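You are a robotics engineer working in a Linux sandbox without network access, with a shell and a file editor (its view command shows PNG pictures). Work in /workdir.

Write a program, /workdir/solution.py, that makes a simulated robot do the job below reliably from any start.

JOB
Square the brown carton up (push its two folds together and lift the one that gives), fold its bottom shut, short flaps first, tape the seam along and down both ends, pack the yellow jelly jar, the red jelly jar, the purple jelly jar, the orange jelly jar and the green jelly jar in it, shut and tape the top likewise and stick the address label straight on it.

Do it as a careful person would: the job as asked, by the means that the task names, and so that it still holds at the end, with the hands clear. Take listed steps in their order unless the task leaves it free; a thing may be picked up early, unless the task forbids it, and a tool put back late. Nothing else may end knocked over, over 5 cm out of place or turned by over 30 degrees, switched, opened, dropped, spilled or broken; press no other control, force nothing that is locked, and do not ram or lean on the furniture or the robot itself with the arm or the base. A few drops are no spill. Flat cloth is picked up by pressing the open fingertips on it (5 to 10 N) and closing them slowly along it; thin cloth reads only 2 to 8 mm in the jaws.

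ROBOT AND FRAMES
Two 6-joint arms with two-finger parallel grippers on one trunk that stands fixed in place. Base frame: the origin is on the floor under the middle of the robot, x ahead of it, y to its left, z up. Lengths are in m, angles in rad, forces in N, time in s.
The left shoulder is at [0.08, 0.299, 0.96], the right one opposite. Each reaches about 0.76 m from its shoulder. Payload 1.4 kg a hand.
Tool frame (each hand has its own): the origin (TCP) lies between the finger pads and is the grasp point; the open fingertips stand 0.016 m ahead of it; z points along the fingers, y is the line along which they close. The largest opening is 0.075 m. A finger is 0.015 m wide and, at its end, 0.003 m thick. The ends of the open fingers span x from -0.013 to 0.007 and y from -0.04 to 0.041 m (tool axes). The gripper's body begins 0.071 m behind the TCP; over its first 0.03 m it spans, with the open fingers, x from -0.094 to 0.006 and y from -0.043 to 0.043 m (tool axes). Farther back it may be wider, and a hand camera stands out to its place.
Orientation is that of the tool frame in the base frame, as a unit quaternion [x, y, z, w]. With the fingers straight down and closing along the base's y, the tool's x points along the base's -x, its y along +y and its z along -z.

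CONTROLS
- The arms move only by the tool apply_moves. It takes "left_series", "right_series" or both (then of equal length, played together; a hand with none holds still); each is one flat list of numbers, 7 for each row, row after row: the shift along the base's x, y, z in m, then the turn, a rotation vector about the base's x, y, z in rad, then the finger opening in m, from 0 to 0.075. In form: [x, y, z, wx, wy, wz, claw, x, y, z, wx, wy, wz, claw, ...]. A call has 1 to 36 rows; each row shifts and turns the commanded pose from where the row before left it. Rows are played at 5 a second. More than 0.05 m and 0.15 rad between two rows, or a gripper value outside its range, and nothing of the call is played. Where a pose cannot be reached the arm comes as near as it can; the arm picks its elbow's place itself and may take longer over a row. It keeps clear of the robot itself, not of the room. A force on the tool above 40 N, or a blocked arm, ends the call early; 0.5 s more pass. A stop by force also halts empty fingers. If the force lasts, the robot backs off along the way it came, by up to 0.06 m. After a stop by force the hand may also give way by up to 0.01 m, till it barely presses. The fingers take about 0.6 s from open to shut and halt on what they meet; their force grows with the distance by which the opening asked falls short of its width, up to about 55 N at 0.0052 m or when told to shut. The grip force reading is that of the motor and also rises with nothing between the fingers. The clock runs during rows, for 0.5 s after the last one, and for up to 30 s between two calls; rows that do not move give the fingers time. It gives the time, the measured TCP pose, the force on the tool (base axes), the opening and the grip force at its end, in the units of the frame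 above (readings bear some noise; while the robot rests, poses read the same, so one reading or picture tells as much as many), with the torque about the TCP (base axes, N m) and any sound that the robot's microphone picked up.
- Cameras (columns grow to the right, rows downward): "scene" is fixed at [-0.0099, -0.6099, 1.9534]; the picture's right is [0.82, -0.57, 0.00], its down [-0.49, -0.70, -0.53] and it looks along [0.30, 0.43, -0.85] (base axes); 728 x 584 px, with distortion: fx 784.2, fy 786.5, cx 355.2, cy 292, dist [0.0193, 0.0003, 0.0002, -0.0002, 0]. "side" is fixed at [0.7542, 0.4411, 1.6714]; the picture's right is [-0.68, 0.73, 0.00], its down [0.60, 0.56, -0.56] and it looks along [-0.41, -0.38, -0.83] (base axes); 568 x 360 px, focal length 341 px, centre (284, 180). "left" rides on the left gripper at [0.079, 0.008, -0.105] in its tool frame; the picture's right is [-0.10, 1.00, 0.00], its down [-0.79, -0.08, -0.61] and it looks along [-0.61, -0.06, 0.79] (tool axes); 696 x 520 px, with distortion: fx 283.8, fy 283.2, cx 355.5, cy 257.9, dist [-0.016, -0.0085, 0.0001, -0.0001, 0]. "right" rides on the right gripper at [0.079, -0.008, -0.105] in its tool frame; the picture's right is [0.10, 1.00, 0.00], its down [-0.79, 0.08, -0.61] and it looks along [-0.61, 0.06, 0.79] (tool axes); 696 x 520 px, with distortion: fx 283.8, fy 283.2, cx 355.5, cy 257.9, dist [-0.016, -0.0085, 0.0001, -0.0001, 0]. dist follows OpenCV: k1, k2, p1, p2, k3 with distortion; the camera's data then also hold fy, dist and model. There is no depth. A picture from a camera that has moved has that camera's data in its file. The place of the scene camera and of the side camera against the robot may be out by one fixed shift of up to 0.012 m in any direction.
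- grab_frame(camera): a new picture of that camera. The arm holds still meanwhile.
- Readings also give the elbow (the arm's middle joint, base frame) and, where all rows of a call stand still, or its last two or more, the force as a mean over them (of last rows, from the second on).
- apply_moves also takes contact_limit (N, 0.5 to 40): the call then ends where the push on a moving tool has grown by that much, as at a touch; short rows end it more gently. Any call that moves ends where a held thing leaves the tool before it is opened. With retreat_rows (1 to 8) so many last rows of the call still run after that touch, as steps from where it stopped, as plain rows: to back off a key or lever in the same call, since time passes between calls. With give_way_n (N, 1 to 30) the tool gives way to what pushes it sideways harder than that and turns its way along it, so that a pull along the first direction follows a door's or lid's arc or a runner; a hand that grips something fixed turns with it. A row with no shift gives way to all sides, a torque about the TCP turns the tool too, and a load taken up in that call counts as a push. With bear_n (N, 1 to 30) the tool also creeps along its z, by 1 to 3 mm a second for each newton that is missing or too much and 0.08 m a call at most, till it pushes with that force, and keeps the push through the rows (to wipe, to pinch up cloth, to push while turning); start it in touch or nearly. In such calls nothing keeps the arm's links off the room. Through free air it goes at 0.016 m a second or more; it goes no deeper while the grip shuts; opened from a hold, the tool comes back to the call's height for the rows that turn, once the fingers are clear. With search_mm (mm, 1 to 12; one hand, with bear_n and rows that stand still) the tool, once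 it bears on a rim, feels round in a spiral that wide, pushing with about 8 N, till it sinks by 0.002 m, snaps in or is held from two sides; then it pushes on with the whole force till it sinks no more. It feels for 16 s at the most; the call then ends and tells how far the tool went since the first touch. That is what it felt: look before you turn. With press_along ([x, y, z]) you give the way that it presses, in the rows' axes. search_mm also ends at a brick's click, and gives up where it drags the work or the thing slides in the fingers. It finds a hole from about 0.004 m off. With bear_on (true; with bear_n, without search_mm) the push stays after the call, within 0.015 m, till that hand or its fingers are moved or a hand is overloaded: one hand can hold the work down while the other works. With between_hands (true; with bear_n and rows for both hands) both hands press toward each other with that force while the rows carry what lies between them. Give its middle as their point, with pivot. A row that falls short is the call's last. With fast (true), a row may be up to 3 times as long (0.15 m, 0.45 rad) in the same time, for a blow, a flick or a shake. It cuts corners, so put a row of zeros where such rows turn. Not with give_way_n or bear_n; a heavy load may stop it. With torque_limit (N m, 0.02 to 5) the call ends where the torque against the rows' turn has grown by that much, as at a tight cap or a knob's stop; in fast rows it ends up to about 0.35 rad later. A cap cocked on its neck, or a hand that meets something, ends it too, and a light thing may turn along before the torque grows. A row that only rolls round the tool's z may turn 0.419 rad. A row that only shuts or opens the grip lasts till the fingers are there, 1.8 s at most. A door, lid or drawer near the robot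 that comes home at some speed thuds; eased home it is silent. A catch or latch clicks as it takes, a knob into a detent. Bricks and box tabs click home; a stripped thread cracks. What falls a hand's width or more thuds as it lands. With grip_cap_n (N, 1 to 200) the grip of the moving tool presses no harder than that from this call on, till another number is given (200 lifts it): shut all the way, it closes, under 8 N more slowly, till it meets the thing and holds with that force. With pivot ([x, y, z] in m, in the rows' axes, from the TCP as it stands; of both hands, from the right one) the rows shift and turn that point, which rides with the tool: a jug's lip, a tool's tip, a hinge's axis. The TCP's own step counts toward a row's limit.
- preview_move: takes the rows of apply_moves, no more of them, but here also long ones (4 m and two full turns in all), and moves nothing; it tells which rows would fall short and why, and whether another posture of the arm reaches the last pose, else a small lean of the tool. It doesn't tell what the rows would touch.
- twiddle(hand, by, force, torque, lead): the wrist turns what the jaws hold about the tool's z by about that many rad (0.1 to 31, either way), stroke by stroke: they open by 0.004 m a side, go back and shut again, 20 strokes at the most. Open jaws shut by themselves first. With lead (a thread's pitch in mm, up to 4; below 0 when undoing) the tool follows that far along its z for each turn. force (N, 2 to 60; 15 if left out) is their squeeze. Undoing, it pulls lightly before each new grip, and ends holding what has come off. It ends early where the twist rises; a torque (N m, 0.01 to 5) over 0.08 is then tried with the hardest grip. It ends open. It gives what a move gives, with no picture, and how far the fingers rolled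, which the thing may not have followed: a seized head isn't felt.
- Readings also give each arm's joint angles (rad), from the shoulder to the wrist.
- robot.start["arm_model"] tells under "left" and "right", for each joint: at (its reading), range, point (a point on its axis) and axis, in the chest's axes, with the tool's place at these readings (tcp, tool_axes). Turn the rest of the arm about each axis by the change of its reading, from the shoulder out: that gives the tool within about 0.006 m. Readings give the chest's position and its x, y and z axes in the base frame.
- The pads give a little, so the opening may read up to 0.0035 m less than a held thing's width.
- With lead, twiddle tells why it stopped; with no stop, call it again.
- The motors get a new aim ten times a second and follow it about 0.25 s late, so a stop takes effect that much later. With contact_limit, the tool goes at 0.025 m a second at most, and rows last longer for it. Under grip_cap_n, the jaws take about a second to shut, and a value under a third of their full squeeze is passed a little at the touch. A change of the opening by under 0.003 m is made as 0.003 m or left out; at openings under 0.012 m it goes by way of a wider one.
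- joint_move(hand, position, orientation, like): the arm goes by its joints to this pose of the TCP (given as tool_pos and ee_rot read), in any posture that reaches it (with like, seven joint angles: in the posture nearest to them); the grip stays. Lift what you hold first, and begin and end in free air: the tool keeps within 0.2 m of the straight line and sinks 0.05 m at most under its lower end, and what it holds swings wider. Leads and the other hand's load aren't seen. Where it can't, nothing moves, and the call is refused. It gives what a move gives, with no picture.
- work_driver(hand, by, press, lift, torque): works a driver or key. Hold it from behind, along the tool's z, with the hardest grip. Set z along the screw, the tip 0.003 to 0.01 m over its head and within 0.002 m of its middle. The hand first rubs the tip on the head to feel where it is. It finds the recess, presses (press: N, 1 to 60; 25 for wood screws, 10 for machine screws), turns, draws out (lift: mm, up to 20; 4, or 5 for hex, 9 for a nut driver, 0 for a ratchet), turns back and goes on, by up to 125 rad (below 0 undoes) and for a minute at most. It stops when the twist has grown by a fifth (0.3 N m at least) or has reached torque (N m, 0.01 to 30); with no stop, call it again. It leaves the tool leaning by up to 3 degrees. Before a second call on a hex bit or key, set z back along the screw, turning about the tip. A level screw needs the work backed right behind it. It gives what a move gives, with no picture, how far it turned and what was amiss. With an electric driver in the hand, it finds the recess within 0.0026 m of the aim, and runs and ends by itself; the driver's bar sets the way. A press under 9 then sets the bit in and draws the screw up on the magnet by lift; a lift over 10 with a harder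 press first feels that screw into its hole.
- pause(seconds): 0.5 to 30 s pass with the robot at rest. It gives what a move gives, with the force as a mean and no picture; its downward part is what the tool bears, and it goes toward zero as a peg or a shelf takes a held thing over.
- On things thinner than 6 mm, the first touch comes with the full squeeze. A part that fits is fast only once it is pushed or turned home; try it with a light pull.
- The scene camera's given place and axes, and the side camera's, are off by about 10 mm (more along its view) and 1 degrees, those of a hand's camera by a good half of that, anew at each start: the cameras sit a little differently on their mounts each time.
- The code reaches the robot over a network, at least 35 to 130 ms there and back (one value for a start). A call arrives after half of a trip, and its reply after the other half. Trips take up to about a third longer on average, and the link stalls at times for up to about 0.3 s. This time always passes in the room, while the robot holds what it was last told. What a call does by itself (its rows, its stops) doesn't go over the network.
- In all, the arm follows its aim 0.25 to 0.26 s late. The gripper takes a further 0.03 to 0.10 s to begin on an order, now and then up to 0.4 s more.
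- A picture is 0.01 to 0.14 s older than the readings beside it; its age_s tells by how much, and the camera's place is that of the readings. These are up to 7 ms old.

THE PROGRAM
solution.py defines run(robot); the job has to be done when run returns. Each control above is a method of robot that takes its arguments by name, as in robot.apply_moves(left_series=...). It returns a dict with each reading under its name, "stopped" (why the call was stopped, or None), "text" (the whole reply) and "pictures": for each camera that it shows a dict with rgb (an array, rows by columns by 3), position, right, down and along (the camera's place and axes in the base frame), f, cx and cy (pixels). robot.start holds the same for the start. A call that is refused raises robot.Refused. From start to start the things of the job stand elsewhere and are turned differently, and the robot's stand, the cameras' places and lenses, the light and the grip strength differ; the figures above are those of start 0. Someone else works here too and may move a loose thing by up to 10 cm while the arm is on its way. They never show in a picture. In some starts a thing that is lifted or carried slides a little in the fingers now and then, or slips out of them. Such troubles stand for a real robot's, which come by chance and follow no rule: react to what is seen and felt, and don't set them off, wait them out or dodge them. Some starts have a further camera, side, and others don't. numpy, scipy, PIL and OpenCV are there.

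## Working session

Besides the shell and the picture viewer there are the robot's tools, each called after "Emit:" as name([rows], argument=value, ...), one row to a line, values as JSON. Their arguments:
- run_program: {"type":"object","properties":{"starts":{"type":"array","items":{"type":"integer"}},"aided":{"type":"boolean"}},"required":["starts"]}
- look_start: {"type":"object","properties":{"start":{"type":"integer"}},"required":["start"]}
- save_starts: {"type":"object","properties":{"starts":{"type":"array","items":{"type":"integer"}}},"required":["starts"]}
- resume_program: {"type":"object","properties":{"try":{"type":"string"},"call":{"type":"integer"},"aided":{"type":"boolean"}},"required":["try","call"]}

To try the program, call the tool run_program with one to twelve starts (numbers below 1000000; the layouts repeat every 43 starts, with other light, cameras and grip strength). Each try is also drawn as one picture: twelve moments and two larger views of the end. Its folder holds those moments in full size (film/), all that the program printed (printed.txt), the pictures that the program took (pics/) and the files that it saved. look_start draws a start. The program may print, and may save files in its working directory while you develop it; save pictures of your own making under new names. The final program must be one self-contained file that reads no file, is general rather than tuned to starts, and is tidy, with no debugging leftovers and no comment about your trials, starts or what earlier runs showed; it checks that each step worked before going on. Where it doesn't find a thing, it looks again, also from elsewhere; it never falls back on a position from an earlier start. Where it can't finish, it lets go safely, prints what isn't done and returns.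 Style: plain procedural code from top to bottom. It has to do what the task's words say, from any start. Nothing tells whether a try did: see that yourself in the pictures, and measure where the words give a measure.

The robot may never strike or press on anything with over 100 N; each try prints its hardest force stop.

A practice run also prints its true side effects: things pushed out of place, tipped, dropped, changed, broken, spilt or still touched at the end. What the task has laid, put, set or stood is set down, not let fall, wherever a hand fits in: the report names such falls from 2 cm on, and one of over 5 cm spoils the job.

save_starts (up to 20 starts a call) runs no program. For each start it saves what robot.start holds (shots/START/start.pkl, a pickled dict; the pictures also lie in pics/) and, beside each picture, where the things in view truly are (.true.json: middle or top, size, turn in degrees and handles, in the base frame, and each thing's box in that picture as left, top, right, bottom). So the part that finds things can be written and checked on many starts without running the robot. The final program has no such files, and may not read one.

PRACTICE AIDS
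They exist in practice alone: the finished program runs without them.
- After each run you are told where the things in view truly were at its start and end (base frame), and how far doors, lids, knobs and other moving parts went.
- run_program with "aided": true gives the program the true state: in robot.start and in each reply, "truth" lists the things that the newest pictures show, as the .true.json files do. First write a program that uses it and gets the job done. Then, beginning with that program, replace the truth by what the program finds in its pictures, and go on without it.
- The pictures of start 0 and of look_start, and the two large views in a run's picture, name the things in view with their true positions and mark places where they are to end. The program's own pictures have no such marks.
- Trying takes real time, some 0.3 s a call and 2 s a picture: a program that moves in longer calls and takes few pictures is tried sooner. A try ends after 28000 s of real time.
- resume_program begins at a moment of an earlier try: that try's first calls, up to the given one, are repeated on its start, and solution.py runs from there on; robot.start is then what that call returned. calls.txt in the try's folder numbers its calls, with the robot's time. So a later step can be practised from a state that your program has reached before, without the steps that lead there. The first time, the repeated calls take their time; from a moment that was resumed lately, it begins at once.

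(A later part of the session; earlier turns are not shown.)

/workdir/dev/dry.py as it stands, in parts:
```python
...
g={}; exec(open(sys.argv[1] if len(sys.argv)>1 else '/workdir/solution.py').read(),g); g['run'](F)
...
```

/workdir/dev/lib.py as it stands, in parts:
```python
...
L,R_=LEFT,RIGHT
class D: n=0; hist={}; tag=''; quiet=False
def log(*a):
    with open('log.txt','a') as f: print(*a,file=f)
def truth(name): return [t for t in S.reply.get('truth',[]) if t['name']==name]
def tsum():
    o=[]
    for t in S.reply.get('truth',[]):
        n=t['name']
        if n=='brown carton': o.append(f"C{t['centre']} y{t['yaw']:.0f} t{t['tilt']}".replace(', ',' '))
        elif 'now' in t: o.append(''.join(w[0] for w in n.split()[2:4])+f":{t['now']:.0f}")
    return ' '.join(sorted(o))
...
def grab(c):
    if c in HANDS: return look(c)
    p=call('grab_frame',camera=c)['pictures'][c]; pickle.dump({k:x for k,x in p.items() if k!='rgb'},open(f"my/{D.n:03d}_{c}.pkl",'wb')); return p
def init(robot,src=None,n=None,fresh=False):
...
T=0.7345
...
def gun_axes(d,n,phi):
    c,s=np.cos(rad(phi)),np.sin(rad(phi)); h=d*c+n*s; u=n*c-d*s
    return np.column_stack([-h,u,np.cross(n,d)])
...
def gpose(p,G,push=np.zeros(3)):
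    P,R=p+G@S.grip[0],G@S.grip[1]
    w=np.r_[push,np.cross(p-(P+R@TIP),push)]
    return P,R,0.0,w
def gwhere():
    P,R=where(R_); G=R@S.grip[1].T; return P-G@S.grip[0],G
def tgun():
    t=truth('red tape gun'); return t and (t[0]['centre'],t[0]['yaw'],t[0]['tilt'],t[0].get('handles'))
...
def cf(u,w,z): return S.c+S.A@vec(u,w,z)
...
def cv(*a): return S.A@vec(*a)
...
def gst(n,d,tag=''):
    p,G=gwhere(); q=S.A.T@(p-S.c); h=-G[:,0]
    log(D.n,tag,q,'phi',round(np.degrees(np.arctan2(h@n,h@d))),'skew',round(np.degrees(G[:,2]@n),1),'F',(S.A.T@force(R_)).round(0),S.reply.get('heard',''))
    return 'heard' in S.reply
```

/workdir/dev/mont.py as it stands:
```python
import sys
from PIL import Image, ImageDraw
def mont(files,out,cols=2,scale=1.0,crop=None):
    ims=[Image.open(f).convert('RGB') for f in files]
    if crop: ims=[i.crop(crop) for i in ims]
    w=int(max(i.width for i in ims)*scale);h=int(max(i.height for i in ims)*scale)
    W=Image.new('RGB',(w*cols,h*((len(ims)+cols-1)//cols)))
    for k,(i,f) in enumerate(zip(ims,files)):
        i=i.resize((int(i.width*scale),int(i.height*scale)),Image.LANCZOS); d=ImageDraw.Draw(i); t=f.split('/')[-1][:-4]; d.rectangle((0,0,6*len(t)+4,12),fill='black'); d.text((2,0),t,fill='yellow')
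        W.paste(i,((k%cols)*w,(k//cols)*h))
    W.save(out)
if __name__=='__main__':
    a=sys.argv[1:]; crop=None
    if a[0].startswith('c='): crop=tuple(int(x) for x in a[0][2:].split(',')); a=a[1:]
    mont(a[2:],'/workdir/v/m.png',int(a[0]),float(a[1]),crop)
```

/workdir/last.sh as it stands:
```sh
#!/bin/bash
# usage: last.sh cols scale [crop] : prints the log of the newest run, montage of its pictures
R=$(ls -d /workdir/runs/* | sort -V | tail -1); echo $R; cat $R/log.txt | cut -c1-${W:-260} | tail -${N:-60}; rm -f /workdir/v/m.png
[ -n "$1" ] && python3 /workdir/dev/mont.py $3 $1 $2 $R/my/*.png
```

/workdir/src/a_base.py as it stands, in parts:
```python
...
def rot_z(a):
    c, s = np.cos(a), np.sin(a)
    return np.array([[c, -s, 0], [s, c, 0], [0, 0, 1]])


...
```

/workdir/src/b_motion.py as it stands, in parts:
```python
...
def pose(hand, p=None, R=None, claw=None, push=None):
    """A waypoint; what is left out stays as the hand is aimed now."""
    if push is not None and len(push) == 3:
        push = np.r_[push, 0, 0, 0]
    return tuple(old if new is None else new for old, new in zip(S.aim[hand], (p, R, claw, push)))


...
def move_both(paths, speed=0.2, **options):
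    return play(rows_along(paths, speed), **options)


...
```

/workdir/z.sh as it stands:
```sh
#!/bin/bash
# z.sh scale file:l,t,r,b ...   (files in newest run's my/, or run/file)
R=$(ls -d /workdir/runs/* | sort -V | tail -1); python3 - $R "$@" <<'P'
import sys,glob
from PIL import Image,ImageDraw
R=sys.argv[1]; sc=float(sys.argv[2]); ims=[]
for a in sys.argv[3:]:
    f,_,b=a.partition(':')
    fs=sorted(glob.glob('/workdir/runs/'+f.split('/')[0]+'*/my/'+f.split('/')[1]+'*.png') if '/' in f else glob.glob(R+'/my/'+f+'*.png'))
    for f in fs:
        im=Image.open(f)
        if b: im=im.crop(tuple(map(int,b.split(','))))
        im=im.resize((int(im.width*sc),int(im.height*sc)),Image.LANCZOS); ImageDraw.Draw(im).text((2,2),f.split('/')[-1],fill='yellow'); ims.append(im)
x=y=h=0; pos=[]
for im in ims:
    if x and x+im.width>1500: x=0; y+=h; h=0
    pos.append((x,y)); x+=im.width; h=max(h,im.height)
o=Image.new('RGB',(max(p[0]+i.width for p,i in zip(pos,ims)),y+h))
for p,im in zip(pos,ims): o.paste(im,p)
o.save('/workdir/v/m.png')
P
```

View /workdir/v/m.png

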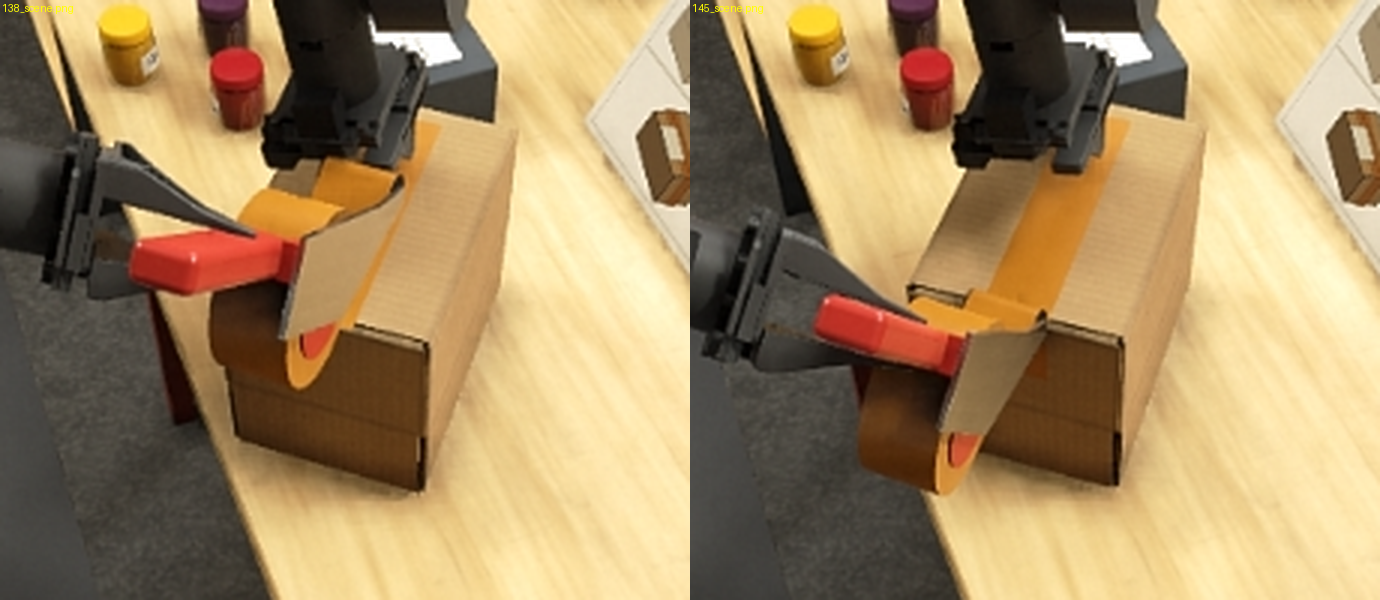

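```bash
cd /workdir && cat > solution.py <<'E'
import sys; sys.path.insert(0,'/workdir/dev')
from lib import *
@main
def run(robot):
    init(robot,'084',156); D.quiet=True
    u,w=S.A[:,0],S.A[:,1]
    gp=lambda x,z,phi,fu=0,fz=0: gpose(cf(x,0,z),gun_axes(u,EZ,phi),-fu*u-fz*EZ)
    def mv(x,z,phi,fu,fz,tag):
        move_both({R_:[gp(x,z,phi,fu,fz)],L:[pose(L,push=cv(fu*0.5,0,-15))]},speed=0.03); gst(EZ,u,tag)
        return S.A.T@(gwhere()[0]-S.c)
    mv(0.124,-0.025,30,0,0,'down')
    mv(0.122,-0.035,28,5,0,'f')
    for z in (-0.045,-0.055,-0.065): mv(0.122,z,28,5,0,'down')
    mv(0.122,-0.07,28,10,0,'f'); mv(0.122,-0.06,28,10,0,'up'); mv(0.122,-0.07,28,5,0,'f')
    mv(0.124,-0.06,30,0,0,'rel'); mv(0.145,-0.055,33,0,0,'off'); mv(0.15,-0.02,35,0,0,'off'); mv(0.15,0.04,35,0,0,'off')
    mv(0.11,0.05,45,0,0,'back'); mv(0.06,0.06,45,0,0,'back')
    mv(0.02,0.11,45,0,0,'back')
    grab('scene')
E
python3 dev/dry.py
```

```text
dry: calls 172 time 23
```

Emit:
resume_program(try="runs/084_start17", call=156, aided=false)

```text
start 17: the program ran to its end; ended at 285 s after 16 calls; force stops 0; side effects: pc carton front bottom is still touched; pc gun is still touched; picture: runs/087_start17/film.png
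truly, at the start (base frame, m): brown carton middle [0.445, 0.085, 0.742], turned -90.0 degrees; jelly jar middle [0.331, 0.439, 0.772], turned 65.0 degrees; brown carton inside top [0.4, 0.085, 0.818], turned -90.0 degrees; jelly jar middle [0.409, 0.342, 0.772], turned -115.0 degrees; jelly jar middle [0.426, 0.441, 0.772], turned -154.0 degrees; jelly jar middle [0.51, -0.43, 0.772], turned -110.0 degrees; jelly jar middle [0.369, -0.496, 0.772], turned 27.0 degrees; address label middle [0.54, 0.305, 0.815], turned -90.0 degrees; red tape gun middle [0.489, -0.303, 0.769], turned 5.0 degrees; parcel twine middle [0.61, -0.49, 0.778], turned -90.0 degrees; brown carton right bottom flap middle [0.36, -0.1, 0.744], turned to -0.0 degrees (shut 90.0, open 0.0); gift tag box middle [0.57, 0.535, 0.755], turned -82.0 degrees; brown carton right wall middle [0.445, -0.1, 0.744], turned to 2.0 degrees (shut 90.0, open 0.0); brown carton back bottom flap middle [0.356, -0.065, 0.751], turned to 0.0 degrees (shut 90.0, open 0.0); brown carton back wall middle [0.445, -0.065, 0.751], turned to 178.0 degrees (shut 90.0, open 0.0); label feeder middle [0.566, 0.305, 0.777], turned -90.0 degrees
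truly, at the end (base frame, m): brown carton middle [0.433, 0.044, 0.862], turned -156.0 degrees; jelly jar middle [0.331, 0.439, 0.772], turned 65.0 degrees; brown carton inside top [0.463, -0.025, 0.909], turned -156.0 degrees; jelly jar middle [0.409, 0.342, 0.772], turned -115.0 degrees; jelly jar middle [0.426, 0.441, 0.772], turned -154.0 degrees; jelly jar middle [0.51, -0.43, 0.772], turned -110.0 degrees; jelly jar middle [0.369, -0.496, 0.772], turned 27.0 degrees; address label middle [0.54, 0.305, 0.815], turned -90.0 degrees; brown carton left bottom flap middle [0.529, 0.005, 0.911], turned to 90.0 degrees (shut 90.0, open 0.0); brown carton left wall middle [0.565, 0.019, 0.864], turned to 88.9 degrees (shut 90.0, open 0.0); red tape gun middle [0.364, -0.047, 1.165], turned 24.0 degrees; brown carton front bottom flap middle [0.448, 0.011, 0.914], turned to 90.3 degrees (shut 90.0, open 0.0); brown carton back bottom flap middle [0.476, -0.061, 0.916], turned to 90.0 degrees (shut 90.0, open 0.0); brown carton back wall middle [0.492, -0.097, 0.866], turned to 91.1 degrees (shut 90.0, open 0.0); brown carton right bottom flap middle [0.395, -0.056, 0.911], turned to 90.0 degrees (shut 90.0, open 0.0); brown carton left top flap middle [0.564, 0.016, 0.78], turned to 2.2 degrees (shut 90.0, open 0.0)
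truly, parts that move: brown carton right bottom flap turns from 90 (shut) to 0 (open) degrees: -0 at the start, -0 to 90 on the way, 90 at the end; brown carton right wall turns from 90 (shut) to 0 (open) degrees: 2 at the start, 2 to 2 on the way, 2 at the end; brown carton back bottom flap turns from 90 (shut) to 0 (open) degrees: 0 at the start, 0 to 90 on the way, 90 at the end; brown carton back wall turns from 90 (shut) to 0 (open) degrees: 178 at the start, 91.1 to 178 on the way, 91.1 at the end; brown carton left bottom flap turns from 90 (shut) to 0 (open) degrees: 90 at the start, 90 to 90 on the way, 90 at the end; brown carton left wall turns from 90 (shut) to 0 (open) degrees: 88.9 at the start, 88.9 to 88.9 on the way, 88.9 at the end; brown carton front bottom flap turns from 90 (shut) to 0 (open) degrees: 90.3 at the start, 90.3 to 90.3 on the way, 90.3 at the end; brown carton left top flap turns from 90 (shut) to 0 (open) degrees: -1.3 at the start, -1.3 to 2.3 on the way, 2.2 at the end
```

```bash
cd /workdir && W=170 ./last.sh 1 1 | grep -v reserve; ./z.sh 3 '1:230,170,460,370'
```

```text
/workdir/runs/087_start17
157 down [ 0.125 -0.004 -0.025] phi 30 skew -0.3 F [-2.  3. -3.] 
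158 f [ 0.122 -0.007 -0.03 ] phi 28 skew -1.4 F [ 5.  2. -2.] rip
159 down [ 0.122 -0.007 -0.036] phi 27 skew -1.3 F [ 6. -1. -1.] 
160 down [ 0.121 -0.006 -0.046] phi 27 skew -1.4 F [ 5. -1. -3.] 
161 down [ 0.121 -0.006 -0.057] phi 27 skew -1.4 F [ 6.  1. -2.] 
162 f [ 0.116 -0.006 -0.056] phi 26 skew -1.2 F [ 9. -2. -5.] 
163 up [ 0.116 -0.006 -0.048] phi 25 skew -1.1 F [ 7. -2. -6.] 
164 f [ 0.115 -0.006 -0.053] phi 25 skew -0.9 F [ 6. -2. -3.] 
165 rel [ 0.124 -0.003 -0.057] phi 29 skew -0.9 F [ 2. -2. -4.] 
166 off [ 0.145 -0.005 -0.054] phi 33 skew -0.9 F [ 1. -1. -6.] 
167 off [ 0.152 -0.006 -0.021] phi 35 skew -0.8 F [-1.  3. -5.] 
168 off [ 0.15  -0.005  0.04 ] phi 35 skew -0.7 F [ 1. -0. -5.] 
169 back [ 0.111 -0.002  0.052] phi 45 skew -0.8 F [ 1. -0. -6.] 
170 back [ 0.064 -0.005  0.062] phi 45 skew -1.2 F [ 2. -2. -6.] 
171 back [ 0.022 -0.005  0.113] phi 45 skew -1.2 F [ 3. -4. -7.] snap
```

View /workdir/v/m.png

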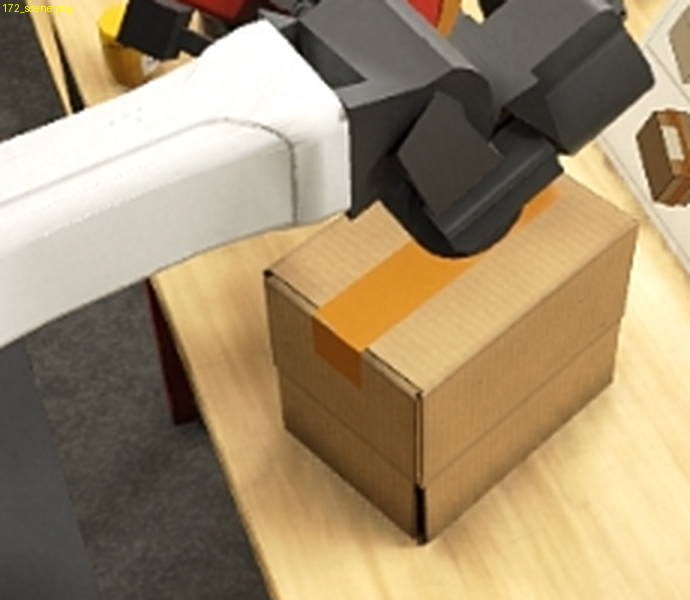

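```bash
cd /workdir && cat > solution.py <<'E'
import sys; sys.path.insert(0,'/workdir/dev')
from lib import *
@main
def run(robot):
    init(robot,'087',161); D.quiet=True
    u,w=S.A[:,0],S.A[:,1]
    def mv(x,z,phi,fu,yaw,tag):
        move_both({R_:[gpose(cf(x,0,z),rot_z(rad(yaw))@gun_axes(u,EZ,phi),-fu*u)],L:[pose(L,push=cv(fu*0.5,0,-15))]},speed=0.03)
        G=gwhere()[1]; r=gst(EZ,u,tag); log('     gun yaw',round(np.degrees(np.arctan2(G[1,2],G[0,2]))-90-2.1,1),tsum()[:200],tgun()); return r
    grab('scene')
    for yaw in (0,3,6,9,0,-3,-6):
        if mv(0.122,-0.065,28,5,yaw,'yaw%d'%yaw): break
    grab('scene')
E
python3 dev/dry.py
```

```text
dry: calls 170 time 7
```

Emit:
resume_program(try="runs/087_start17", call=161, aided=true)

```text
start 17: the program ran to its end; ended at 274 s after 9 calls; force stops 0; side effects: pc carton front bottom is still touched; pc gun is still touched; picture: runs/088_start17/film.png
truly, at the start (base frame, m): brown carton middle [0.445, 0.085, 0.742], turned -90.0 degrees; jelly jar middle [0.331, 0.439, 0.772], turned 65.0 degrees; brown carton inside top [0.4, 0.085, 0.818], turned -90.0 degrees; jelly jar middle [0.409, 0.342, 0.772], turned -115.0 degrees; jelly jar middle [0.426, 0.441, 0.772], turned -154.0 degrees; jelly jar middle [0.51, -0.43, 0.772], turned -110.0 degrees; jelly jar middle [0.369, -0.496, 0.772], turned 27.0 degrees; address label middle [0.54, 0.305, 0.815], turned -90.0 degrees; red tape gun middle [0.489, -0.303, 0.769], turned 5.0 degrees; parcel twine middle [0.61, -0.49, 0.778], turned -90.0 degrees; brown carton right bottom flap middle [0.36, -0.1, 0.744], turned to -0.0 degrees (shut 90.0, open 0.0); gift tag box middle [0.57, 0.535, 0.755], turned -82.0 degrees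; brown carton right wall middle [0.445, -0.1, 0.744], turned to 2.0 degrees (shut 90.0, open 0.0); brown carton back bottom flap middle [0.356, -0.065, 0.751], turned to 0.0 degrees (shut 90.0, open 0.0); brown carton back wall middle [0.445, -0.065, 0.751], turned to 178.0 degrees (shut 90.0, open 0.0); label feeder middle [0.566, 0.305, 0.777], turned -90.0 degrees
truly, at the end (base frame, m): brown carton middle [0.43, 0.042, 0.862], turned -156.0 degrees; jelly jar middle [0.331, 0.439, 0.772], turned 65.0 degrees; brown carton inside top [0.461, -0.027, 0.909], turned -156.0 degrees; jelly jar middle [0.409, 0.342, 0.772], turned -115.0 degrees; jelly jar middle [0.426, 0.441, 0.772], turned -154.0 degrees; jelly jar middle [0.51, -0.43, 0.772], turned -110.0 degrees; jelly jar middle [0.369, -0.496, 0.772], turned 27.0 degrees; address label middle [0.54, 0.305, 0.815], turned -90.0 degrees; brown carton left bottom flap middle [0.527, 0.002, 0.911], turned to 90.0 degrees (shut 90.0, open 0.0); brown carton left wall middle [0.563, 0.015, 0.864], turned to 88.9 degrees (shut 90.0, open 0.0); red tape gun middle [0.237, -0.088, 0.962], turned 17.0 degrees; brown carton front bottom flap middle [0.445, 0.008, 0.914], turned to 90.3 degrees (shut 90.0, open 0.0); brown carton back bottom flap middle [0.474, -0.064, 0.916], turned to 90.0 degrees (shut 90.0, open 0.0); brown carton back wall middle [0.489, -0.1, 0.866], turned to 91.1 degrees (shut 90.0, open 0.0); brown carton right bottom flap middle [0.392, -0.058, 0.911], turned to 90.0 degrees (shut 90.0, open 0.0); brown carton left top flap middle [0.562, 0.013, 0.78], turned to 2.2 degrees (shut 90.0, open 0.0)
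truly, parts that move: brown carton right bottom flap turns from 90 (shut) to 0 (open) degrees: -0 at the start, -0 to 90 on the way, 90 at the end; brown carton right wall turns from 90 (shut) to 0 (open) degrees: 2 at the start, 2 to 2 on the way, 2 at the end; brown carton back bottom flap turns from 90 (shut) to 0 (open) degrees: 0 at the start, 0 to 90 on the way, 90 at the end; brown carton back wall turns from 90 (shut) to 0 (open) degrees: 178 at the start, 91.1 to 178 on the way, 91.1 at the end; brown carton left bottom flap turns from 90 (shut) to 0 (open) degrees: 90 at the start, 90 to 90 on the way, 90 at the end; brown carton left wall turns from 90 (shut) to 0 (open) degrees: 88.9 at the start, 88.9 to 88.9 on the way, 88.9 at the end; brown carton front bottom flap turns from 90 (shut) to 0 (open) degrees: 90.3 at the start, 90.3 to 90.3 on the way, 90.3 at the end; brown carton left top flap turns from 90 (shut) to 0 (open) degrees: 2.1 at the start, 2.1 to 2.2 on the way, 2.2 at the end
```

```bash
cd /workdir && W=250 ./last.sh 1 1 | grep -v reserve; ./z.sh 5 '1:290,230,410,350'
```

```text
/workdir/runs/088_start17
163 yaw0 [ 0.121 -0.006 -0.056] phi 27 skew -1.5 F [ 5. -0. -3.] 
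     gun yaw -158.4 C[0.43 0.043 0.862] y-157 t88 bb:90 bw:91 fb:90 lb:90 lt:2 lw:89 rb:90 ([0.239, -0.097, 0.966], 23.0, 92, [[0.155, -0.132, 0.993]])
164 yaw3 [ 0.12  -0.006 -0.057] phi 27 skew -1.7 F [ 4.  3. -4.] 
     gun yaw -155.9 C[0.43 0.043 0.862] y-157 t88 bb:90 bw:91 fb:90 lb:90 lt:2 lw:89 rb:90 ([0.242, -0.102, 0.967], 26.0, 92, [[0.159, -0.141, 0.994]])
165 yaw6 [ 0.12  -0.004 -0.058] phi 28 skew -1.7 F [ 6. -4. -4.] 
     gun yaw -153.7 C[0.43 0.043 0.862] y-157 t88 bb:90 bw:91 fb:90 lb:90 lt:2 lw:89 rb:90 ([0.243, -0.106, 0.966], 28.0, 92, [[0.163, -0.148, 0.994]])
166 yaw9 [ 0.121 -0.005 -0.06 ] phi 28 skew -1.6 F [ 6. -3. -3.] 
     gun yaw -150.5 C[0.43 0.043 0.862] y-157 t88 bb:90 bw:91 fb:90 lb:90 lt:2 lw:89 rb:90 ([0.246, -0.11, 0.965], 31.0, 92, [[0.168, -0.157, 0.993]])
167 yaw0 [ 0.12   0.003 -0.066] phi 28 skew 0.4 F [ 6. -2. -6.] 
     gun yaw -159.3 C[0.43 0.042 0.862] y-156 t88 bb:90 bw:91 fb:90 lb:90 lt:2 lw:89 rb:90 ([0.243, -0.099, 0.958], 21.0, 90, [[0.158, -0.132, 0.986]])
168 yaw-3 [ 0.121 -0.003 -0.061] phi 28 skew -0.7 F [ 2.  5. -4.] 
     gun yaw -161.6 C[0.43 0.042 0.862] y-156 t88 bb:90 bw:91 fb:90 lb:90 lt:2 lw:89 rb:90 ([0.24, -0.093, 0.961], 20.0, 91, [[0.154, -0.123, 0.989]])
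169 yaw-6 [ 0.122 -0.005 -0.06 ] phi 28 skew -1.0 F [ 3.  3. -4.] 
     gun yaw -164.0 C[0.43 0.042 0.862] y-156 t88 bb:90 bw:91 fb:90 lb:90 lt:2 lw:89 rb:90 ([0.237, -0.088, 0.962], 17.0, 91, [[0.15, -0.114, 0.99]])
```

```bash
cd /workdir && cat > solution.py <<'E'
import sys; sys.path.insert(0,'/workdir/dev')
from lib import *
@main
def run(robot):
    init(robot,'087',161); D.quiet=True
    u,w=S.A[:,0],S.A[:,1]
    def mv(x,z,phi,fu,tag,speed=0.03):
        move_both({R_:[gpose(cf(x,0,z),gun_axes(u,EZ,phi),-fu*u)],L:[pose(L,push=cv(2.5,0,-15))]},speed=speed)
        return gst(EZ,u,tag)
    for gap,f in ((0.003,1.5),(0.003,3),(0.003,5),(0.008,5),(0.015,5),(0.015,8)):
        mv(0.124+gap,-0.058,28,0,'off')
        if mv(0.122,-0.06,28,f,'tap %g %g'%(gap,f),0.1): break
    grab('scene')
E
python3 dev/dry.py
```

```text
dry: calls 174 time 11
```

Emit:
resume_program(try="runs/087_start17", call=161, aided=false)

```text
start 17: the program ran to its end; ended at 278 s after 13 calls; force stops 0; side effects: pc carton front bottom is still touched; pc gun is still touched; picture: runs/089_start17/film.png
truly, at the start (base frame, m): brown carton middle [0.445, 0.085, 0.742], turned -90.0 degrees; jelly jar middle [0.331, 0.439, 0.772], turned 65.0 degrees; brown carton inside top [0.4, 0.085, 0.818], turned -90.0 degrees; jelly jar middle [0.409, 0.342, 0.772], turned -115.0 degrees; jelly jar middle [0.426, 0.441, 0.772], turned -154.0 degrees; jelly jar middle [0.51, -0.43, 0.772], turned -110.0 degrees; jelly jar middle [0.369, -0.496, 0.772], turned 27.0 degrees; address label middle [0.54, 0.305, 0.815], turned -90.0 degrees; red tape gun middle [0.489, -0.303, 0.769], turned 5.0 degrees; parcel twine middle [0.61, -0.49, 0.778], turned -90.0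 degrees; brown carton right bottom flap middle [0.36, -0.1, 0.744], turned to -0.0 degrees (shut 90.0, open 0.0); gift tag box middle [0.57, 0.535, 0.755], turned -82.0 degrees; brown carton right wall middle [0.445, -0.1, 0.744], turned to 2.0 degrees (shut 90.0, open 0.0); brown carton back bottom flap middle [0.356, -0.065, 0.751], turned to 0.0 degrees (shut 90.0, open 0.0); brown carton back wall middle [0.445, -0.065, 0.751], turned to 178.0 degrees (shut 90.0, open 0.0); label feeder middle [0.566, 0.305, 0.777], turned -90.0 degrees
truly, at the end (base frame, m): brown carton middle [0.434, 0.044, 0.863], turned -156.0 degrees; jelly jar middle [0.331, 0.439, 0.772], turned 65.0 degrees; brown carton inside top [0.464, -0.025, 0.909], turned -156.0 degrees; jelly jar middle [0.409, 0.342, 0.772], turned -115.0 degrees; jelly jar middle [0.426, 0.441, 0.772], turned -154.0 degrees; jelly jar middle [0.51, -0.43, 0.772], turned -110.0 degrees; jelly jar middle [0.369, -0.496, 0.772], turned 27.0 degrees; address label middle [0.54, 0.305, 0.815], turned -90.0 degrees; brown carton left bottom flap middle [0.53, 0.005, 0.911], turned to 90.0 degrees (shut 90.0, open 0.0); brown carton left wall middle [0.566, 0.018, 0.864], turned to 88.9 degrees (shut 90.0, open 0.0); red tape gun middle [0.241, -0.098, 0.971], turned 23.0 degrees; brown carton front bottom flap middle [0.449, 0.011, 0.914], turned to 90.3 degrees (shut 90.0, open 0.0); brown carton back bottom flap middle [0.477, -0.061, 0.917], turned to 90.0 degrees (shut 90.0, open 0.0); brown carton back wall middle [0.493, -0.098, 0.867], turned to 91.1 degrees (shut 90.0, open 0.0); brown carton right bottom flap middle [0.396, -0.055, 0.912], turned to 90.0 degrees (shut 90.0, open 0.0); brown carton left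 top flap middle [0.565, 0.015, 0.78], turned to 2.2 degrees (shut 90.0, open 0.0)
truly, parts that move: brown carton right bottom flap turns from 90 (shut) to 0 (open) degrees: -0 at the start, -0 to 90 on the way, 90 at the end; brown carton right wall turns from 90 (shut) to 0 (open) degrees: 2 at the start, 2 to 2 on the way, 2 at the end; brown carton back bottom flap turns from 90 (shut) to 0 (open) degrees: 0 at the start, 0 to 90 on the way, 90 at the end; brown carton back wall turns from 90 (shut) to 0 (open) degrees: 178 at the start, 91.1 to 178 on the way, 91.1 at the end; brown carton left bottom flap turns from 90 (shut) to 0 (open) degrees: 90 at the start, 90 to 90 on the way, 90 at the end; brown carton left wall turns from 90 (shut) to 0 (open) degrees: 88.9 at the start, 88.9 to 88.9 on the way, 88.9 at the end; brown carton front bottom flap turns from 90 (shut) to 0 (open) degrees: 90.3 at the start, 90.3 to 90.3 on the way, 90.3 at the end; brown carton left top flap turns from 90 (shut) to 0 (open) degrees: 2.1 at the start, 2.1 to 2.2 on the way, 2.2 at the end
```

```bash
cd /workdir && W=250 ./last.sh 1 1 | grep -v reserve; ./z.sh 6 '1:290,230,410,350'
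```

```text
/workdir/runs/089_start17
162 off [ 0.129 -0.007 -0.057] phi 28 skew -1.0 F [-2.  1. -4.] 
163 tap 0.003 1.5 [ 0.12  -0.003 -0.054] phi 27 skew -0.6 F [ 3. -3. -4.] 
164 off [ 0.128 -0.005 -0.056] phi 28 skew -0.8 F [ 3. -2. -4.] 
165 tap 0.003 3 [ 0.12  -0.002 -0.054] phi 27 skew -0.7 F [ 5. -3. -4.] 
166 off [ 0.129 -0.006 -0.055] phi 28 skew -0.6 F [ 1. -2. -3.] 
167 tap 0.003 5 [ 0.12  -0.003 -0.054] phi 27 skew -0.5 F [ 5. -2. -4.] 
168 off [ 0.132 -0.006 -0.055] phi 28 skew -0.8 F [ 2. -3. -5.] 
169 tap 0.008 5 [ 0.12  -0.002 -0.052] phi 27 skew -0.8 F [ 4.  1. -3.] 
170 off [ 0.139 -0.004 -0.056] phi 28 skew -0.8 F [ 0. -2. -5.] 
171 tap 0.015 5 [ 0.119 -0.002 -0.051] phi 27 skew -1.0 F [ 4.  2. -4.] 
172 off [ 0.138 -0.006 -0.055] phi 28 skew -0.8 F [-1.  4. -5.] 
173 tap 0.015 8 [ 0.115 -0.001 -0.046] phi 25 skew -0.4 F [ 9. -4. -4.] 
```

View /workdir/v/m.png

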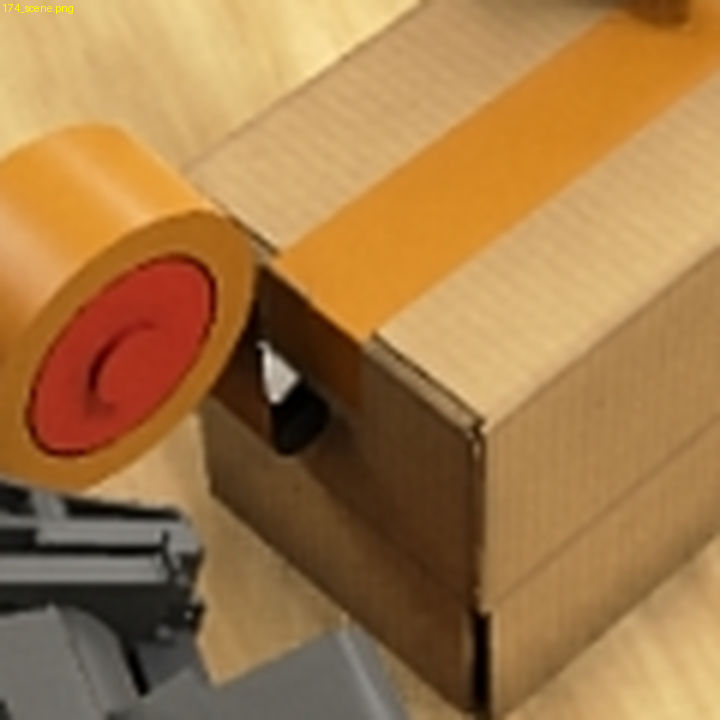

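```bash
cd /workdir && cat >> dev/lib.py <<'E'
def offw():
    c=truth('brown carton'); g=truth('red tape gun')
    if not(c and g): return None
    A=rot_z(rad(c[0]['yaw'])); m=vec(*c[0]['centre'])+A@vec(0,0.0768,0)
    return [round(float((vec(*p)-m)@A[:,1]),3) for p in (g[0]['centre'],g[0]['handles'][0])],c[0]['yaw'],g[0]['yaw'],g[0]['tilt']
E
cat > solution.py <<'E'
import sys; sys.path.insert(0,'/workdir/dev')
from lib import *
@main
def run(robot):
    init(robot,'087',161); D.quiet=True
    u,w=S.A[:,0],S.A[:,1]
    def mv(x,y,z,phi,fu,tag,speed=0.03):
        move_both({R_:[gpose(cf(x,y,z),gun_axes(u,EZ,phi),-fu*u)],L:[pose(L,push=cv(2.5,0,-15))]},speed=speed)
        r=gst(EZ,u,tag); log('    ',offw()); return r
    grab('scene')
    for y in (0.004,0.008,0.012,0.016,0.02,0.024):
        mv(0.128,y,-0.058,28,0,'off')
        if mv(0.122,y,-0.06,28,3,'tap'): break
    for z in (-0.07,-0.08): mv(0.122,y,z,28,3,'down')
    grab('scene')
E
python3 dev/dry.py
```

```text
dry: calls 177 time 13
```

Emit:
resume_program(try="runs/087_start17", call=161, aided=true)

```text
start 17: the program ran to its end; ended at 281 s after 16 calls; force stops 0; side effects: pc carton front bottom is still touched; pc gun is still touched; picture: runs/090_start17/film.png
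truly, at the start (base frame, m): brown carton middle [0.445, 0.085, 0.742], turned -90.0 degrees; jelly jar middle [0.331, 0.439, 0.772], turned 65.0 degrees; brown carton inside top [0.4, 0.085, 0.818], turned -90.0 degrees; jelly jar middle [0.409, 0.342, 0.772], turned -115.0 degrees; jelly jar middle [0.426, 0.441, 0.772], turned -154.0 degrees; jelly jar middle [0.51, -0.43, 0.772], turned -110.0 degrees; jelly jar middle [0.369, -0.496, 0.772], turned 27.0 degrees; address label middle [0.54, 0.305, 0.815], turned -90.0 degrees; red tape gun middle [0.489, -0.303, 0.769], turned 5.0 degrees; parcel twine middle [0.61, -0.49, 0.778], turned -90.0 degrees; brown carton right bottom flap middle [0.36, -0.1, 0.744], turned to -0.0 degrees (shut 90.0, open 0.0); gift tag box middle [0.57, 0.535, 0.755], turned -82.0 degrees; brown carton right wall middle [0.445, -0.1, 0.744], turned to 2.0 degrees (shut 90.0, open 0.0); brown carton back bottom flap middle [0.356, -0.065, 0.751], turned to 0.0 degrees (shut 90.0, open 0.0); brown carton back wall middle [0.445, -0.065, 0.751], turned to 178.0 degrees (shut 90.0, open 0.0); label feeder middle [0.566, 0.305, 0.777], turned -90.0 degrees
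truly, at the end (base frame, m): brown carton middle [0.43, 0.043, 0.862], turned -157.0 degrees; jelly jar middle [0.331, 0.439, 0.772], turned 65.0 degrees; brown carton inside top [0.46, -0.027, 0.909], turned -157.0 degrees; jelly jar middle [0.409, 0.342, 0.772], turned -115.0 degrees; jelly jar middle [0.426, 0.441, 0.772], turned -154.0 degrees; jelly jar middle [0.51, -0.43, 0.772], turned -110.0 degrees; jelly jar middle [0.369, -0.496, 0.772], turned 27.0 degrees; address label middle [0.54, 0.305, 0.815], turned -90.0 degrees; brown carton left bottom flap middle [0.526, 0.002, 0.911], turned to 90.0 degrees (shut 90.0, open 0.0); brown carton left wall middle [0.562, 0.015, 0.864], turned to 88.9 degrees (shut 90.0, open 0.0); red tape gun middle [0.252, -0.12, 0.95], turned 22.0 degrees; brown carton front bottom flap middle [0.445, 0.009, 0.914], turned to 90.3 degrees (shut 90.0, open 0.0); brown carton back bottom flap middle [0.472, -0.063, 0.916], turned to 90.0 degrees (shut 90.0, open 0.0); brown carton back wall middle [0.488, -0.1, 0.866], turned to 91.1 degrees (shut 90.0, open 0.0); brown carton right bottom flap middle [0.391, -0.057, 0.911], turned to 90.0 degrees (shut 90.0, open 0.0); brown carton left top flap middle [0.561, 0.012, 0.78], turned to 2.2 degrees (shut 90.0, open 0.0)
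truly, parts that move: brown carton right bottom flap turns from 90 (shut) to 0 (open) degrees: -0 at the start, -0 to 90 on the way, 90 at the end; brown carton right wall turns from 90 (shut) to 0 (open) degrees: 2 at the start, 2 to 2 on the way, 2 at the end; brown carton back bottom flap turns from 90 (shut) to 0 (open) degrees: 0 at the start, 0 to 90 on the way, 90 at the end; brown carton back wall turns from 90 (shut) to 0 (open) degrees: 178 at the start, 91.1 to 178 on the way, 91.1 at the end; brown carton left bottom flap turns from 90 (shut) to 0 (open) degrees: 90 at the start, 90 to 90 on the way, 90 at the end; brown carton left wall turns from 90 (shut) to 0 (open) degrees: 88.9 at the start, 88.9 to 88.9 on the way, 88.9 at the end; brown carton front bottom flap turns from 90 (shut) to 0 (open) degrees: 90.3 at the start, 90.3 to 90.3 on the way, 90.3 at the end; brown carton left top flap turns from 90 (shut) to 0 (open) degrees: 2.1 at the start, 2.1 to 2.2 on the way, 2.2 at the end
```

```bash
cd /workdir && W=250 ./last.sh 1 1 | grep -v reserve; ./z.sh 5 '1:290,230,410,350'
```

```text
/workdir/runs/090_start17
163 off [ 0.128 -0.001 -0.055] phi 28 skew -0.8 F [ 2. -2. -6.] 
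     ([-0.02, -0.021], -157.0, 23.0, 91)
164 tap [ 0.119  0.003 -0.053] phi 27 skew -0.5 F [ 5. -3. -4.] 
     ([-0.017, -0.018], -157.0, 22.0, 91)
165 off [ 0.129  0.004 -0.057] phi 28 skew -0.6 F [-1. -1. -3.] 
     ([-0.016, -0.016], -157.0, 23.0, 91)
166 tap [ 0.119  0.006 -0.055] phi 27 skew -0.4 F [ 2.  1. -3.] 
     ([-0.013, -0.014], -157.0, 22.0, 91)
167 off [ 0.128  0.008 -0.057] phi 28 skew -0.7 F [-2.  1. -5.] 
     ([-0.011, -0.012], -157.0, 23.0, 91)
168 tap [ 0.119  0.012 -0.056] phi 27 skew -0.1 F [ 3. -1. -4.] 
     ([-0.008, -0.01], -157.0, 22.0, 90)
169 off [ 0.128  0.012 -0.057] phi 28 skew -0.6 F [-0. -2. -3.] 
     ([-0.008, -0.009], -157.0, 22.0, 91)
170 tap [ 0.118  0.017 -0.055] phi 27 skew -0.0 F [ 5. -0. -5.] 
     ([-0.005, -0.007], -157.0, 22.0, 91)
171 off [ 0.126  0.016 -0.056] phi 27 skew -0.5 F [-2.  4. -5.] 
     ([-0.003, -0.004], -157.0, 23.0, 91)
172 tap [ 0.117  0.021 -0.056] phi 27 skew -0.2 F [ 2.  3. -5.] 
     ([-0.001, -0.002], -157.0, 22.0, 91)
173 off [ 0.128  0.02  -0.057] phi 28 skew -0.3 F [-1.  1. -5.] 
     ([-0.001, -0.001], -157.0, 23.0, 90)
174 tap [ 0.118  0.026 -0.057] phi 27 skew -0.2 F [ 3.  3. -5.] 
     ([0.003, 0.002], -157.0, 22.0, 91)
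175 down [ 0.118  0.025 -0.066] phi 27 skew -0.3 F [ 2.  3. -3.] 
     ([0.003, 0.001], -157.0, 22.0, 91)
176 down [ 0.118  0.026 -0.076] phi 28 skew -1.0 F [ -2. -11.  -1.] 
     ([0.004, 0.001], -157.0, 22.0, 92)
```

```bash
cd /workdir && cat > solution.py <<'E'
import sys; sys.path.insert(0,'/workdir/dev')
from lib import *
@main
def run(robot):
    init(robot,'090',173); D.quiet=True
    u,w=S.A[:,0],S.A[:,1]
    def mv(x,y,z,phi,fu,tag,speed=0.03):
        move_both({R_:[gpose(cf(x,y,z),gun_axes(u,EZ,phi),-fu*u)],L:[pose(L,push=cv(2.5,0,-15))]},speed=speed)
        r=gst(EZ,u,tag); log('    ',offw()); return r
    y=0.022
    mv(0.128,y,-0.03,28,0,'off')
    for z in (-0.032,-0.042,-0.05,-0.058,-0.066): mv(0.12,y,z,28,6,'down')
    mv(0.124,y,-0.058,28,0,'rel'); mv(0.145,y,-0.05,33,0,'off');  mv(0.15,y,0.04,35,0,'off')
    mv(0.02,y,0.11,45,0,'back',0.06)
    grab('scene')
E
python3 dev/dry.py
```

```text
  !reserve right -0.21 [-0.11 -0.22  2.18  1.74  1.27  0.15]
.115  0.018 -0.041] phi 27 skew -1.5 F [-1.  0.  0.] 
     None
178 down [ 0.115  0.018 -0.049] phi 27 skew -1.5 F [-1.  0.  0.] 
     None
179 down [ 0.115  0.018 -0.057] phi 27 skew -1.5 F [-1.  0.  0.] 
     None
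180 rel [ 0.121  0.019 -0.053] phi 27 skew -0.6 F [-1.  0.  0.] 
     None
181 off [ 0.142  0.02  -0.046] phi 32 skew -0.5 F [-1.  0.  0.] 
     None
  !reserve right -0.21 [-0.11 -0.22  2.18  1.74  1.27  0.15]
Traceback (most recent call last):
  File "/workdir/dev/lib.py", line 74, in run
    try: f(robot)
         ~^^^^^^^
  File "<string>", line 13, in run
  File "<string>", line 8, in mv
  File "/workdir/src/b_motion.py", line 150, in move_both
    return play(rows_along(paths, speed), **options)
  File "/workdir/dev/lib.py", line 40, in play
    if reserve(h,*m[:2])<-0.08: raise Trouble('reach')
                                ^^^^^^^^^^^^^^^^^^^^^^
lib.Trouble: reach


dry: calls 181 time 9
```

Emit:
resume_program(try="runs/090_start17", call=173, aided=true)

```text
start 17: the program ran to its end; ended at 287 s after 8 calls; force stops 0; side effects: pc carton front bottom is still touched; pc gun is still touched; picture: runs/091_start17/film.png
truly, at the start (base frame, m): brown carton middle [0.445, 0.085, 0.742], turned -90.0 degrees; jelly jar middle [0.331, 0.439, 0.772], turned 65.0 degrees; brown carton inside top [0.4, 0.085, 0.818], turned -90.0 degrees; jelly jar middle [0.409, 0.342, 0.772], turned -115.0 degrees; jelly jar middle [0.426, 0.441, 0.772], turned -154.0 degrees; jelly jar middle [0.51, -0.43, 0.772], turned -110.0 degrees; jelly jar middle [0.369, -0.496, 0.772], turned 27.0 degrees; address label middle [0.54, 0.305, 0.815], turned -90.0 degrees; red tape gun middle [0.489, -0.303, 0.769], turned 5.0 degrees; parcel twine middle [0.61, -0.49, 0.778], turned -90.0 degrees; brown carton right bottom flap middle [0.36, -0.1, 0.744], turned to -0.0 degrees (shut 90.0, open 0.0); gift tag box middle [0.57, 0.535, 0.755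], turned -82.0 degrees; brown carton right wall middle [0.445, -0.1, 0.744], turned to 2.0 degrees (shut 90.0, open 0.0); brown carton back bottom flap middle [0.356, -0.065, 0.751], turned to 0.0 degrees (shut 90.0, open 0.0); brown carton back wall middle [0.445, -0.065, 0.751], turned to 178.0 degrees (shut 90.0, open 0.0); label feeder middle [0.566, 0.305, 0.777], turned -90.0 degrees
truly, at the end (base frame, m): brown carton middle [0.431, 0.04, 0.862], turned -155.0 degrees; jelly jar middle [0.331, 0.439, 0.772], turned 65.0 degrees; brown carton inside top [0.463, -0.028, 0.909], turned -155.0 degrees; jelly jar middle [0.409, 0.342, 0.772], turned -115.0 degrees; jelly jar middle [0.426, 0.441, 0.772], turned -154.0 degrees; jelly jar middle [0.51, -0.43, 0.772], turned -110.0 degrees; jelly jar middle [0.369, -0.496, 0.772], turned 27.0 degrees; address label middle [0.54, 0.305, 0.815], turned -90.0 degrees; brown carton left bottom flap middle [0.528, 0.002, 0.911], turned to 90.0 degrees (shut 90.0, open 0.0); brown carton left wall middle [0.564, 0.016, 0.864], turned to 88.9 degrees (shut 90.0, open 0.0); red tape gun middle [0.235, -0.121, 0.982], turned 23.0 degrees; brown carton front bottom flap middle [0.447, 0.007, 0.914], turned to 90.3 degrees (shut 90.0, open 0.0); brown carton back bottom flap middle [0.476, -0.064, 0.916], turned to 90.0 degrees (shut 90.0, open 0.0); brown carton back wall middle [0.493, -0.1, 0.866], turned to 91.1 degrees (shut 90.0, open 0.0); brown carton right bottom flap middle [0.395, -0.06, 0.911], turned to 90.0 degrees (shut 90.0, open 0.0); brown carton left top flap middle [0.563, 0.014, 0.78], turned to 2.2 degrees (shut 90.0, open 0.0)
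truly, parts that move: brown carton right bottom flap turns from 90 (shut) to 0 (open) degrees: -0 at the start, -0 to 90 on the way, 90 at the end; brown carton right wall turns from 90 (shut) to 0 (open) degrees: 2 at the start, 2 to 2 on the way, 2 at the end; brown carton back bottom flap turns from 90 (shut) to 0 (open) degrees: 0 at the start, 0 to 90 on the way, 90 at the end; brown carton back wall turns from 90 (shut) to 0 (open) degrees: 178 at the start, 91.1 to 178 on the way, 91.1 at the end; brown carton left bottom flap turns from 90 (shut) to 0 (open) degrees: 90 at the start, 90 to 90 on the way, 90 at the end; brown carton left wall turns from 90 (shut) to 0 (open) degrees: 88.9 at the start, 88.9 to 88.9 on the way, 88.9 at the end; brown carton front bottom flap turns from 90 (shut) to 0 (open) degrees: 90.3 at the start, 90.3 to 90.3 on the way, 90.3 at the end; brown carton left top flap turns from 90 (shut) to 0 (open) degrees: 2.1 at the start, 2.1 to 2.2 on the way, 2.2 at the end
```

```bash
cd /workdir && W=250 ./last.sh 1 1 | grep -v reserve; ./z.sh 4 '1:290,230,410,360' '087/1:290,230,410,360'
```

```text
/workdir/runs/091_start17
174 off [ 0.127  0.022 -0.031] phi 28 skew -0.0 F [ 2. -4. -5.] 
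     ([-0.001, -0.002], -157.0, 22.0, 90)
175 down [ 0.116  0.023 -0.028] phi 26 skew 0.3 F [ 7. -1. -4.] 
     ([0.0, -0.002], -157.0, 22.0, 90)
176 down [ 0.116  0.024 -0.039] phi 27 skew -0.0 F [ 6.  2. -3.] rip
     ([-0.002, -0.004], -157.0, 22.0, 91)
177 down [ 0.116  0.023 -0.045] phi 27 skew -0.1 F [ 5.  0. -4.] 
     ([-0.006, -0.009], -156.0, 22.0, 91)
178 down [ 0.115  0.022 -0.052] phi 27 skew -0.0 F [ 5.  0. -4.] 
     ([-0.007, -0.009], -156.0, 23.0, 91)
179 down [ 0.115  0.023 -0.061] phi 27 skew -0.0 F [ 5.  1. -2.] 
     ([-0.012, -0.017], -155.0, 22.0, 91)
180 rel [ 0.123  0.019 -0.057] phi 28 skew -0.2 F [ 1. -3. -3.] 
     ([-0.014, -0.017], -155.0, 23.0, 90)
181 off [ 0.144  0.018 -0.05 ] phi 33 skew -0.7 F [ 1. -1. -5.] 
     ([-0.014, -0.018], -155.0, 23.0, 91)
Traceback (most recent call last):
  File "/workdir/dev/lib.py", line 74, in run
    try: f(robot)
         ~^^^^^^^
  File "solution.py", line 13, in run
    mv(0.124,y,-0.058,28,0,'rel'); mv(0.145,y,-0.05,33,0,'off');  mv(0.15,y,0.04,35,0,'off')
                                                                  ~~^^^^^^^^^^^^^^^^^^^^^^^^
  File "solution.py", line 8, in mv
    move_both({R_:[gpose(cf(x,y,z),gun_axes(u,EZ,phi),-fu*u)],L:[pose(L,push=cv(2.5,0,-15))]},speed=speed)
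    ~~~~~~~~~^^^^^^^^^^^^^^^^^^^^^^^^^^^^^^^^^^^^^^^^^^^^^^^^^^^^^^^^^^^^^^^^^^^^^^^^^^^^^^^^^^^^^^^^^^^^^
  File "/workdir/src/b_motion.py", line 150, in move_both
    return play(rows_along(paths, speed), **options)
  File "/workdir/dev/lib.py", line 40, in play
lib.Trouble: reach
Traceback (most recent call last):
  File "/workdir/dev/mont.py", line 15, in <module>
    mont(a[2:],'/workdir/v/m.png',int(a[0]),float(a[1]),crop)
    ~~~~^^^^^^^^^^^^^^^^^^^^^^^^^^^^^^^^^^^^^^^^^^^^^^^^^^^^^
  File "/workdir/dev/mont.py", line 4, in mont
    ims=[Image.open(f).convert('RGB') for f in files]
         ~~~~~~~~~~^^^
FileNotFoundError: [Errno 2] No such file or directory: '/workdir/runs/091_start17/my/*.png'
```

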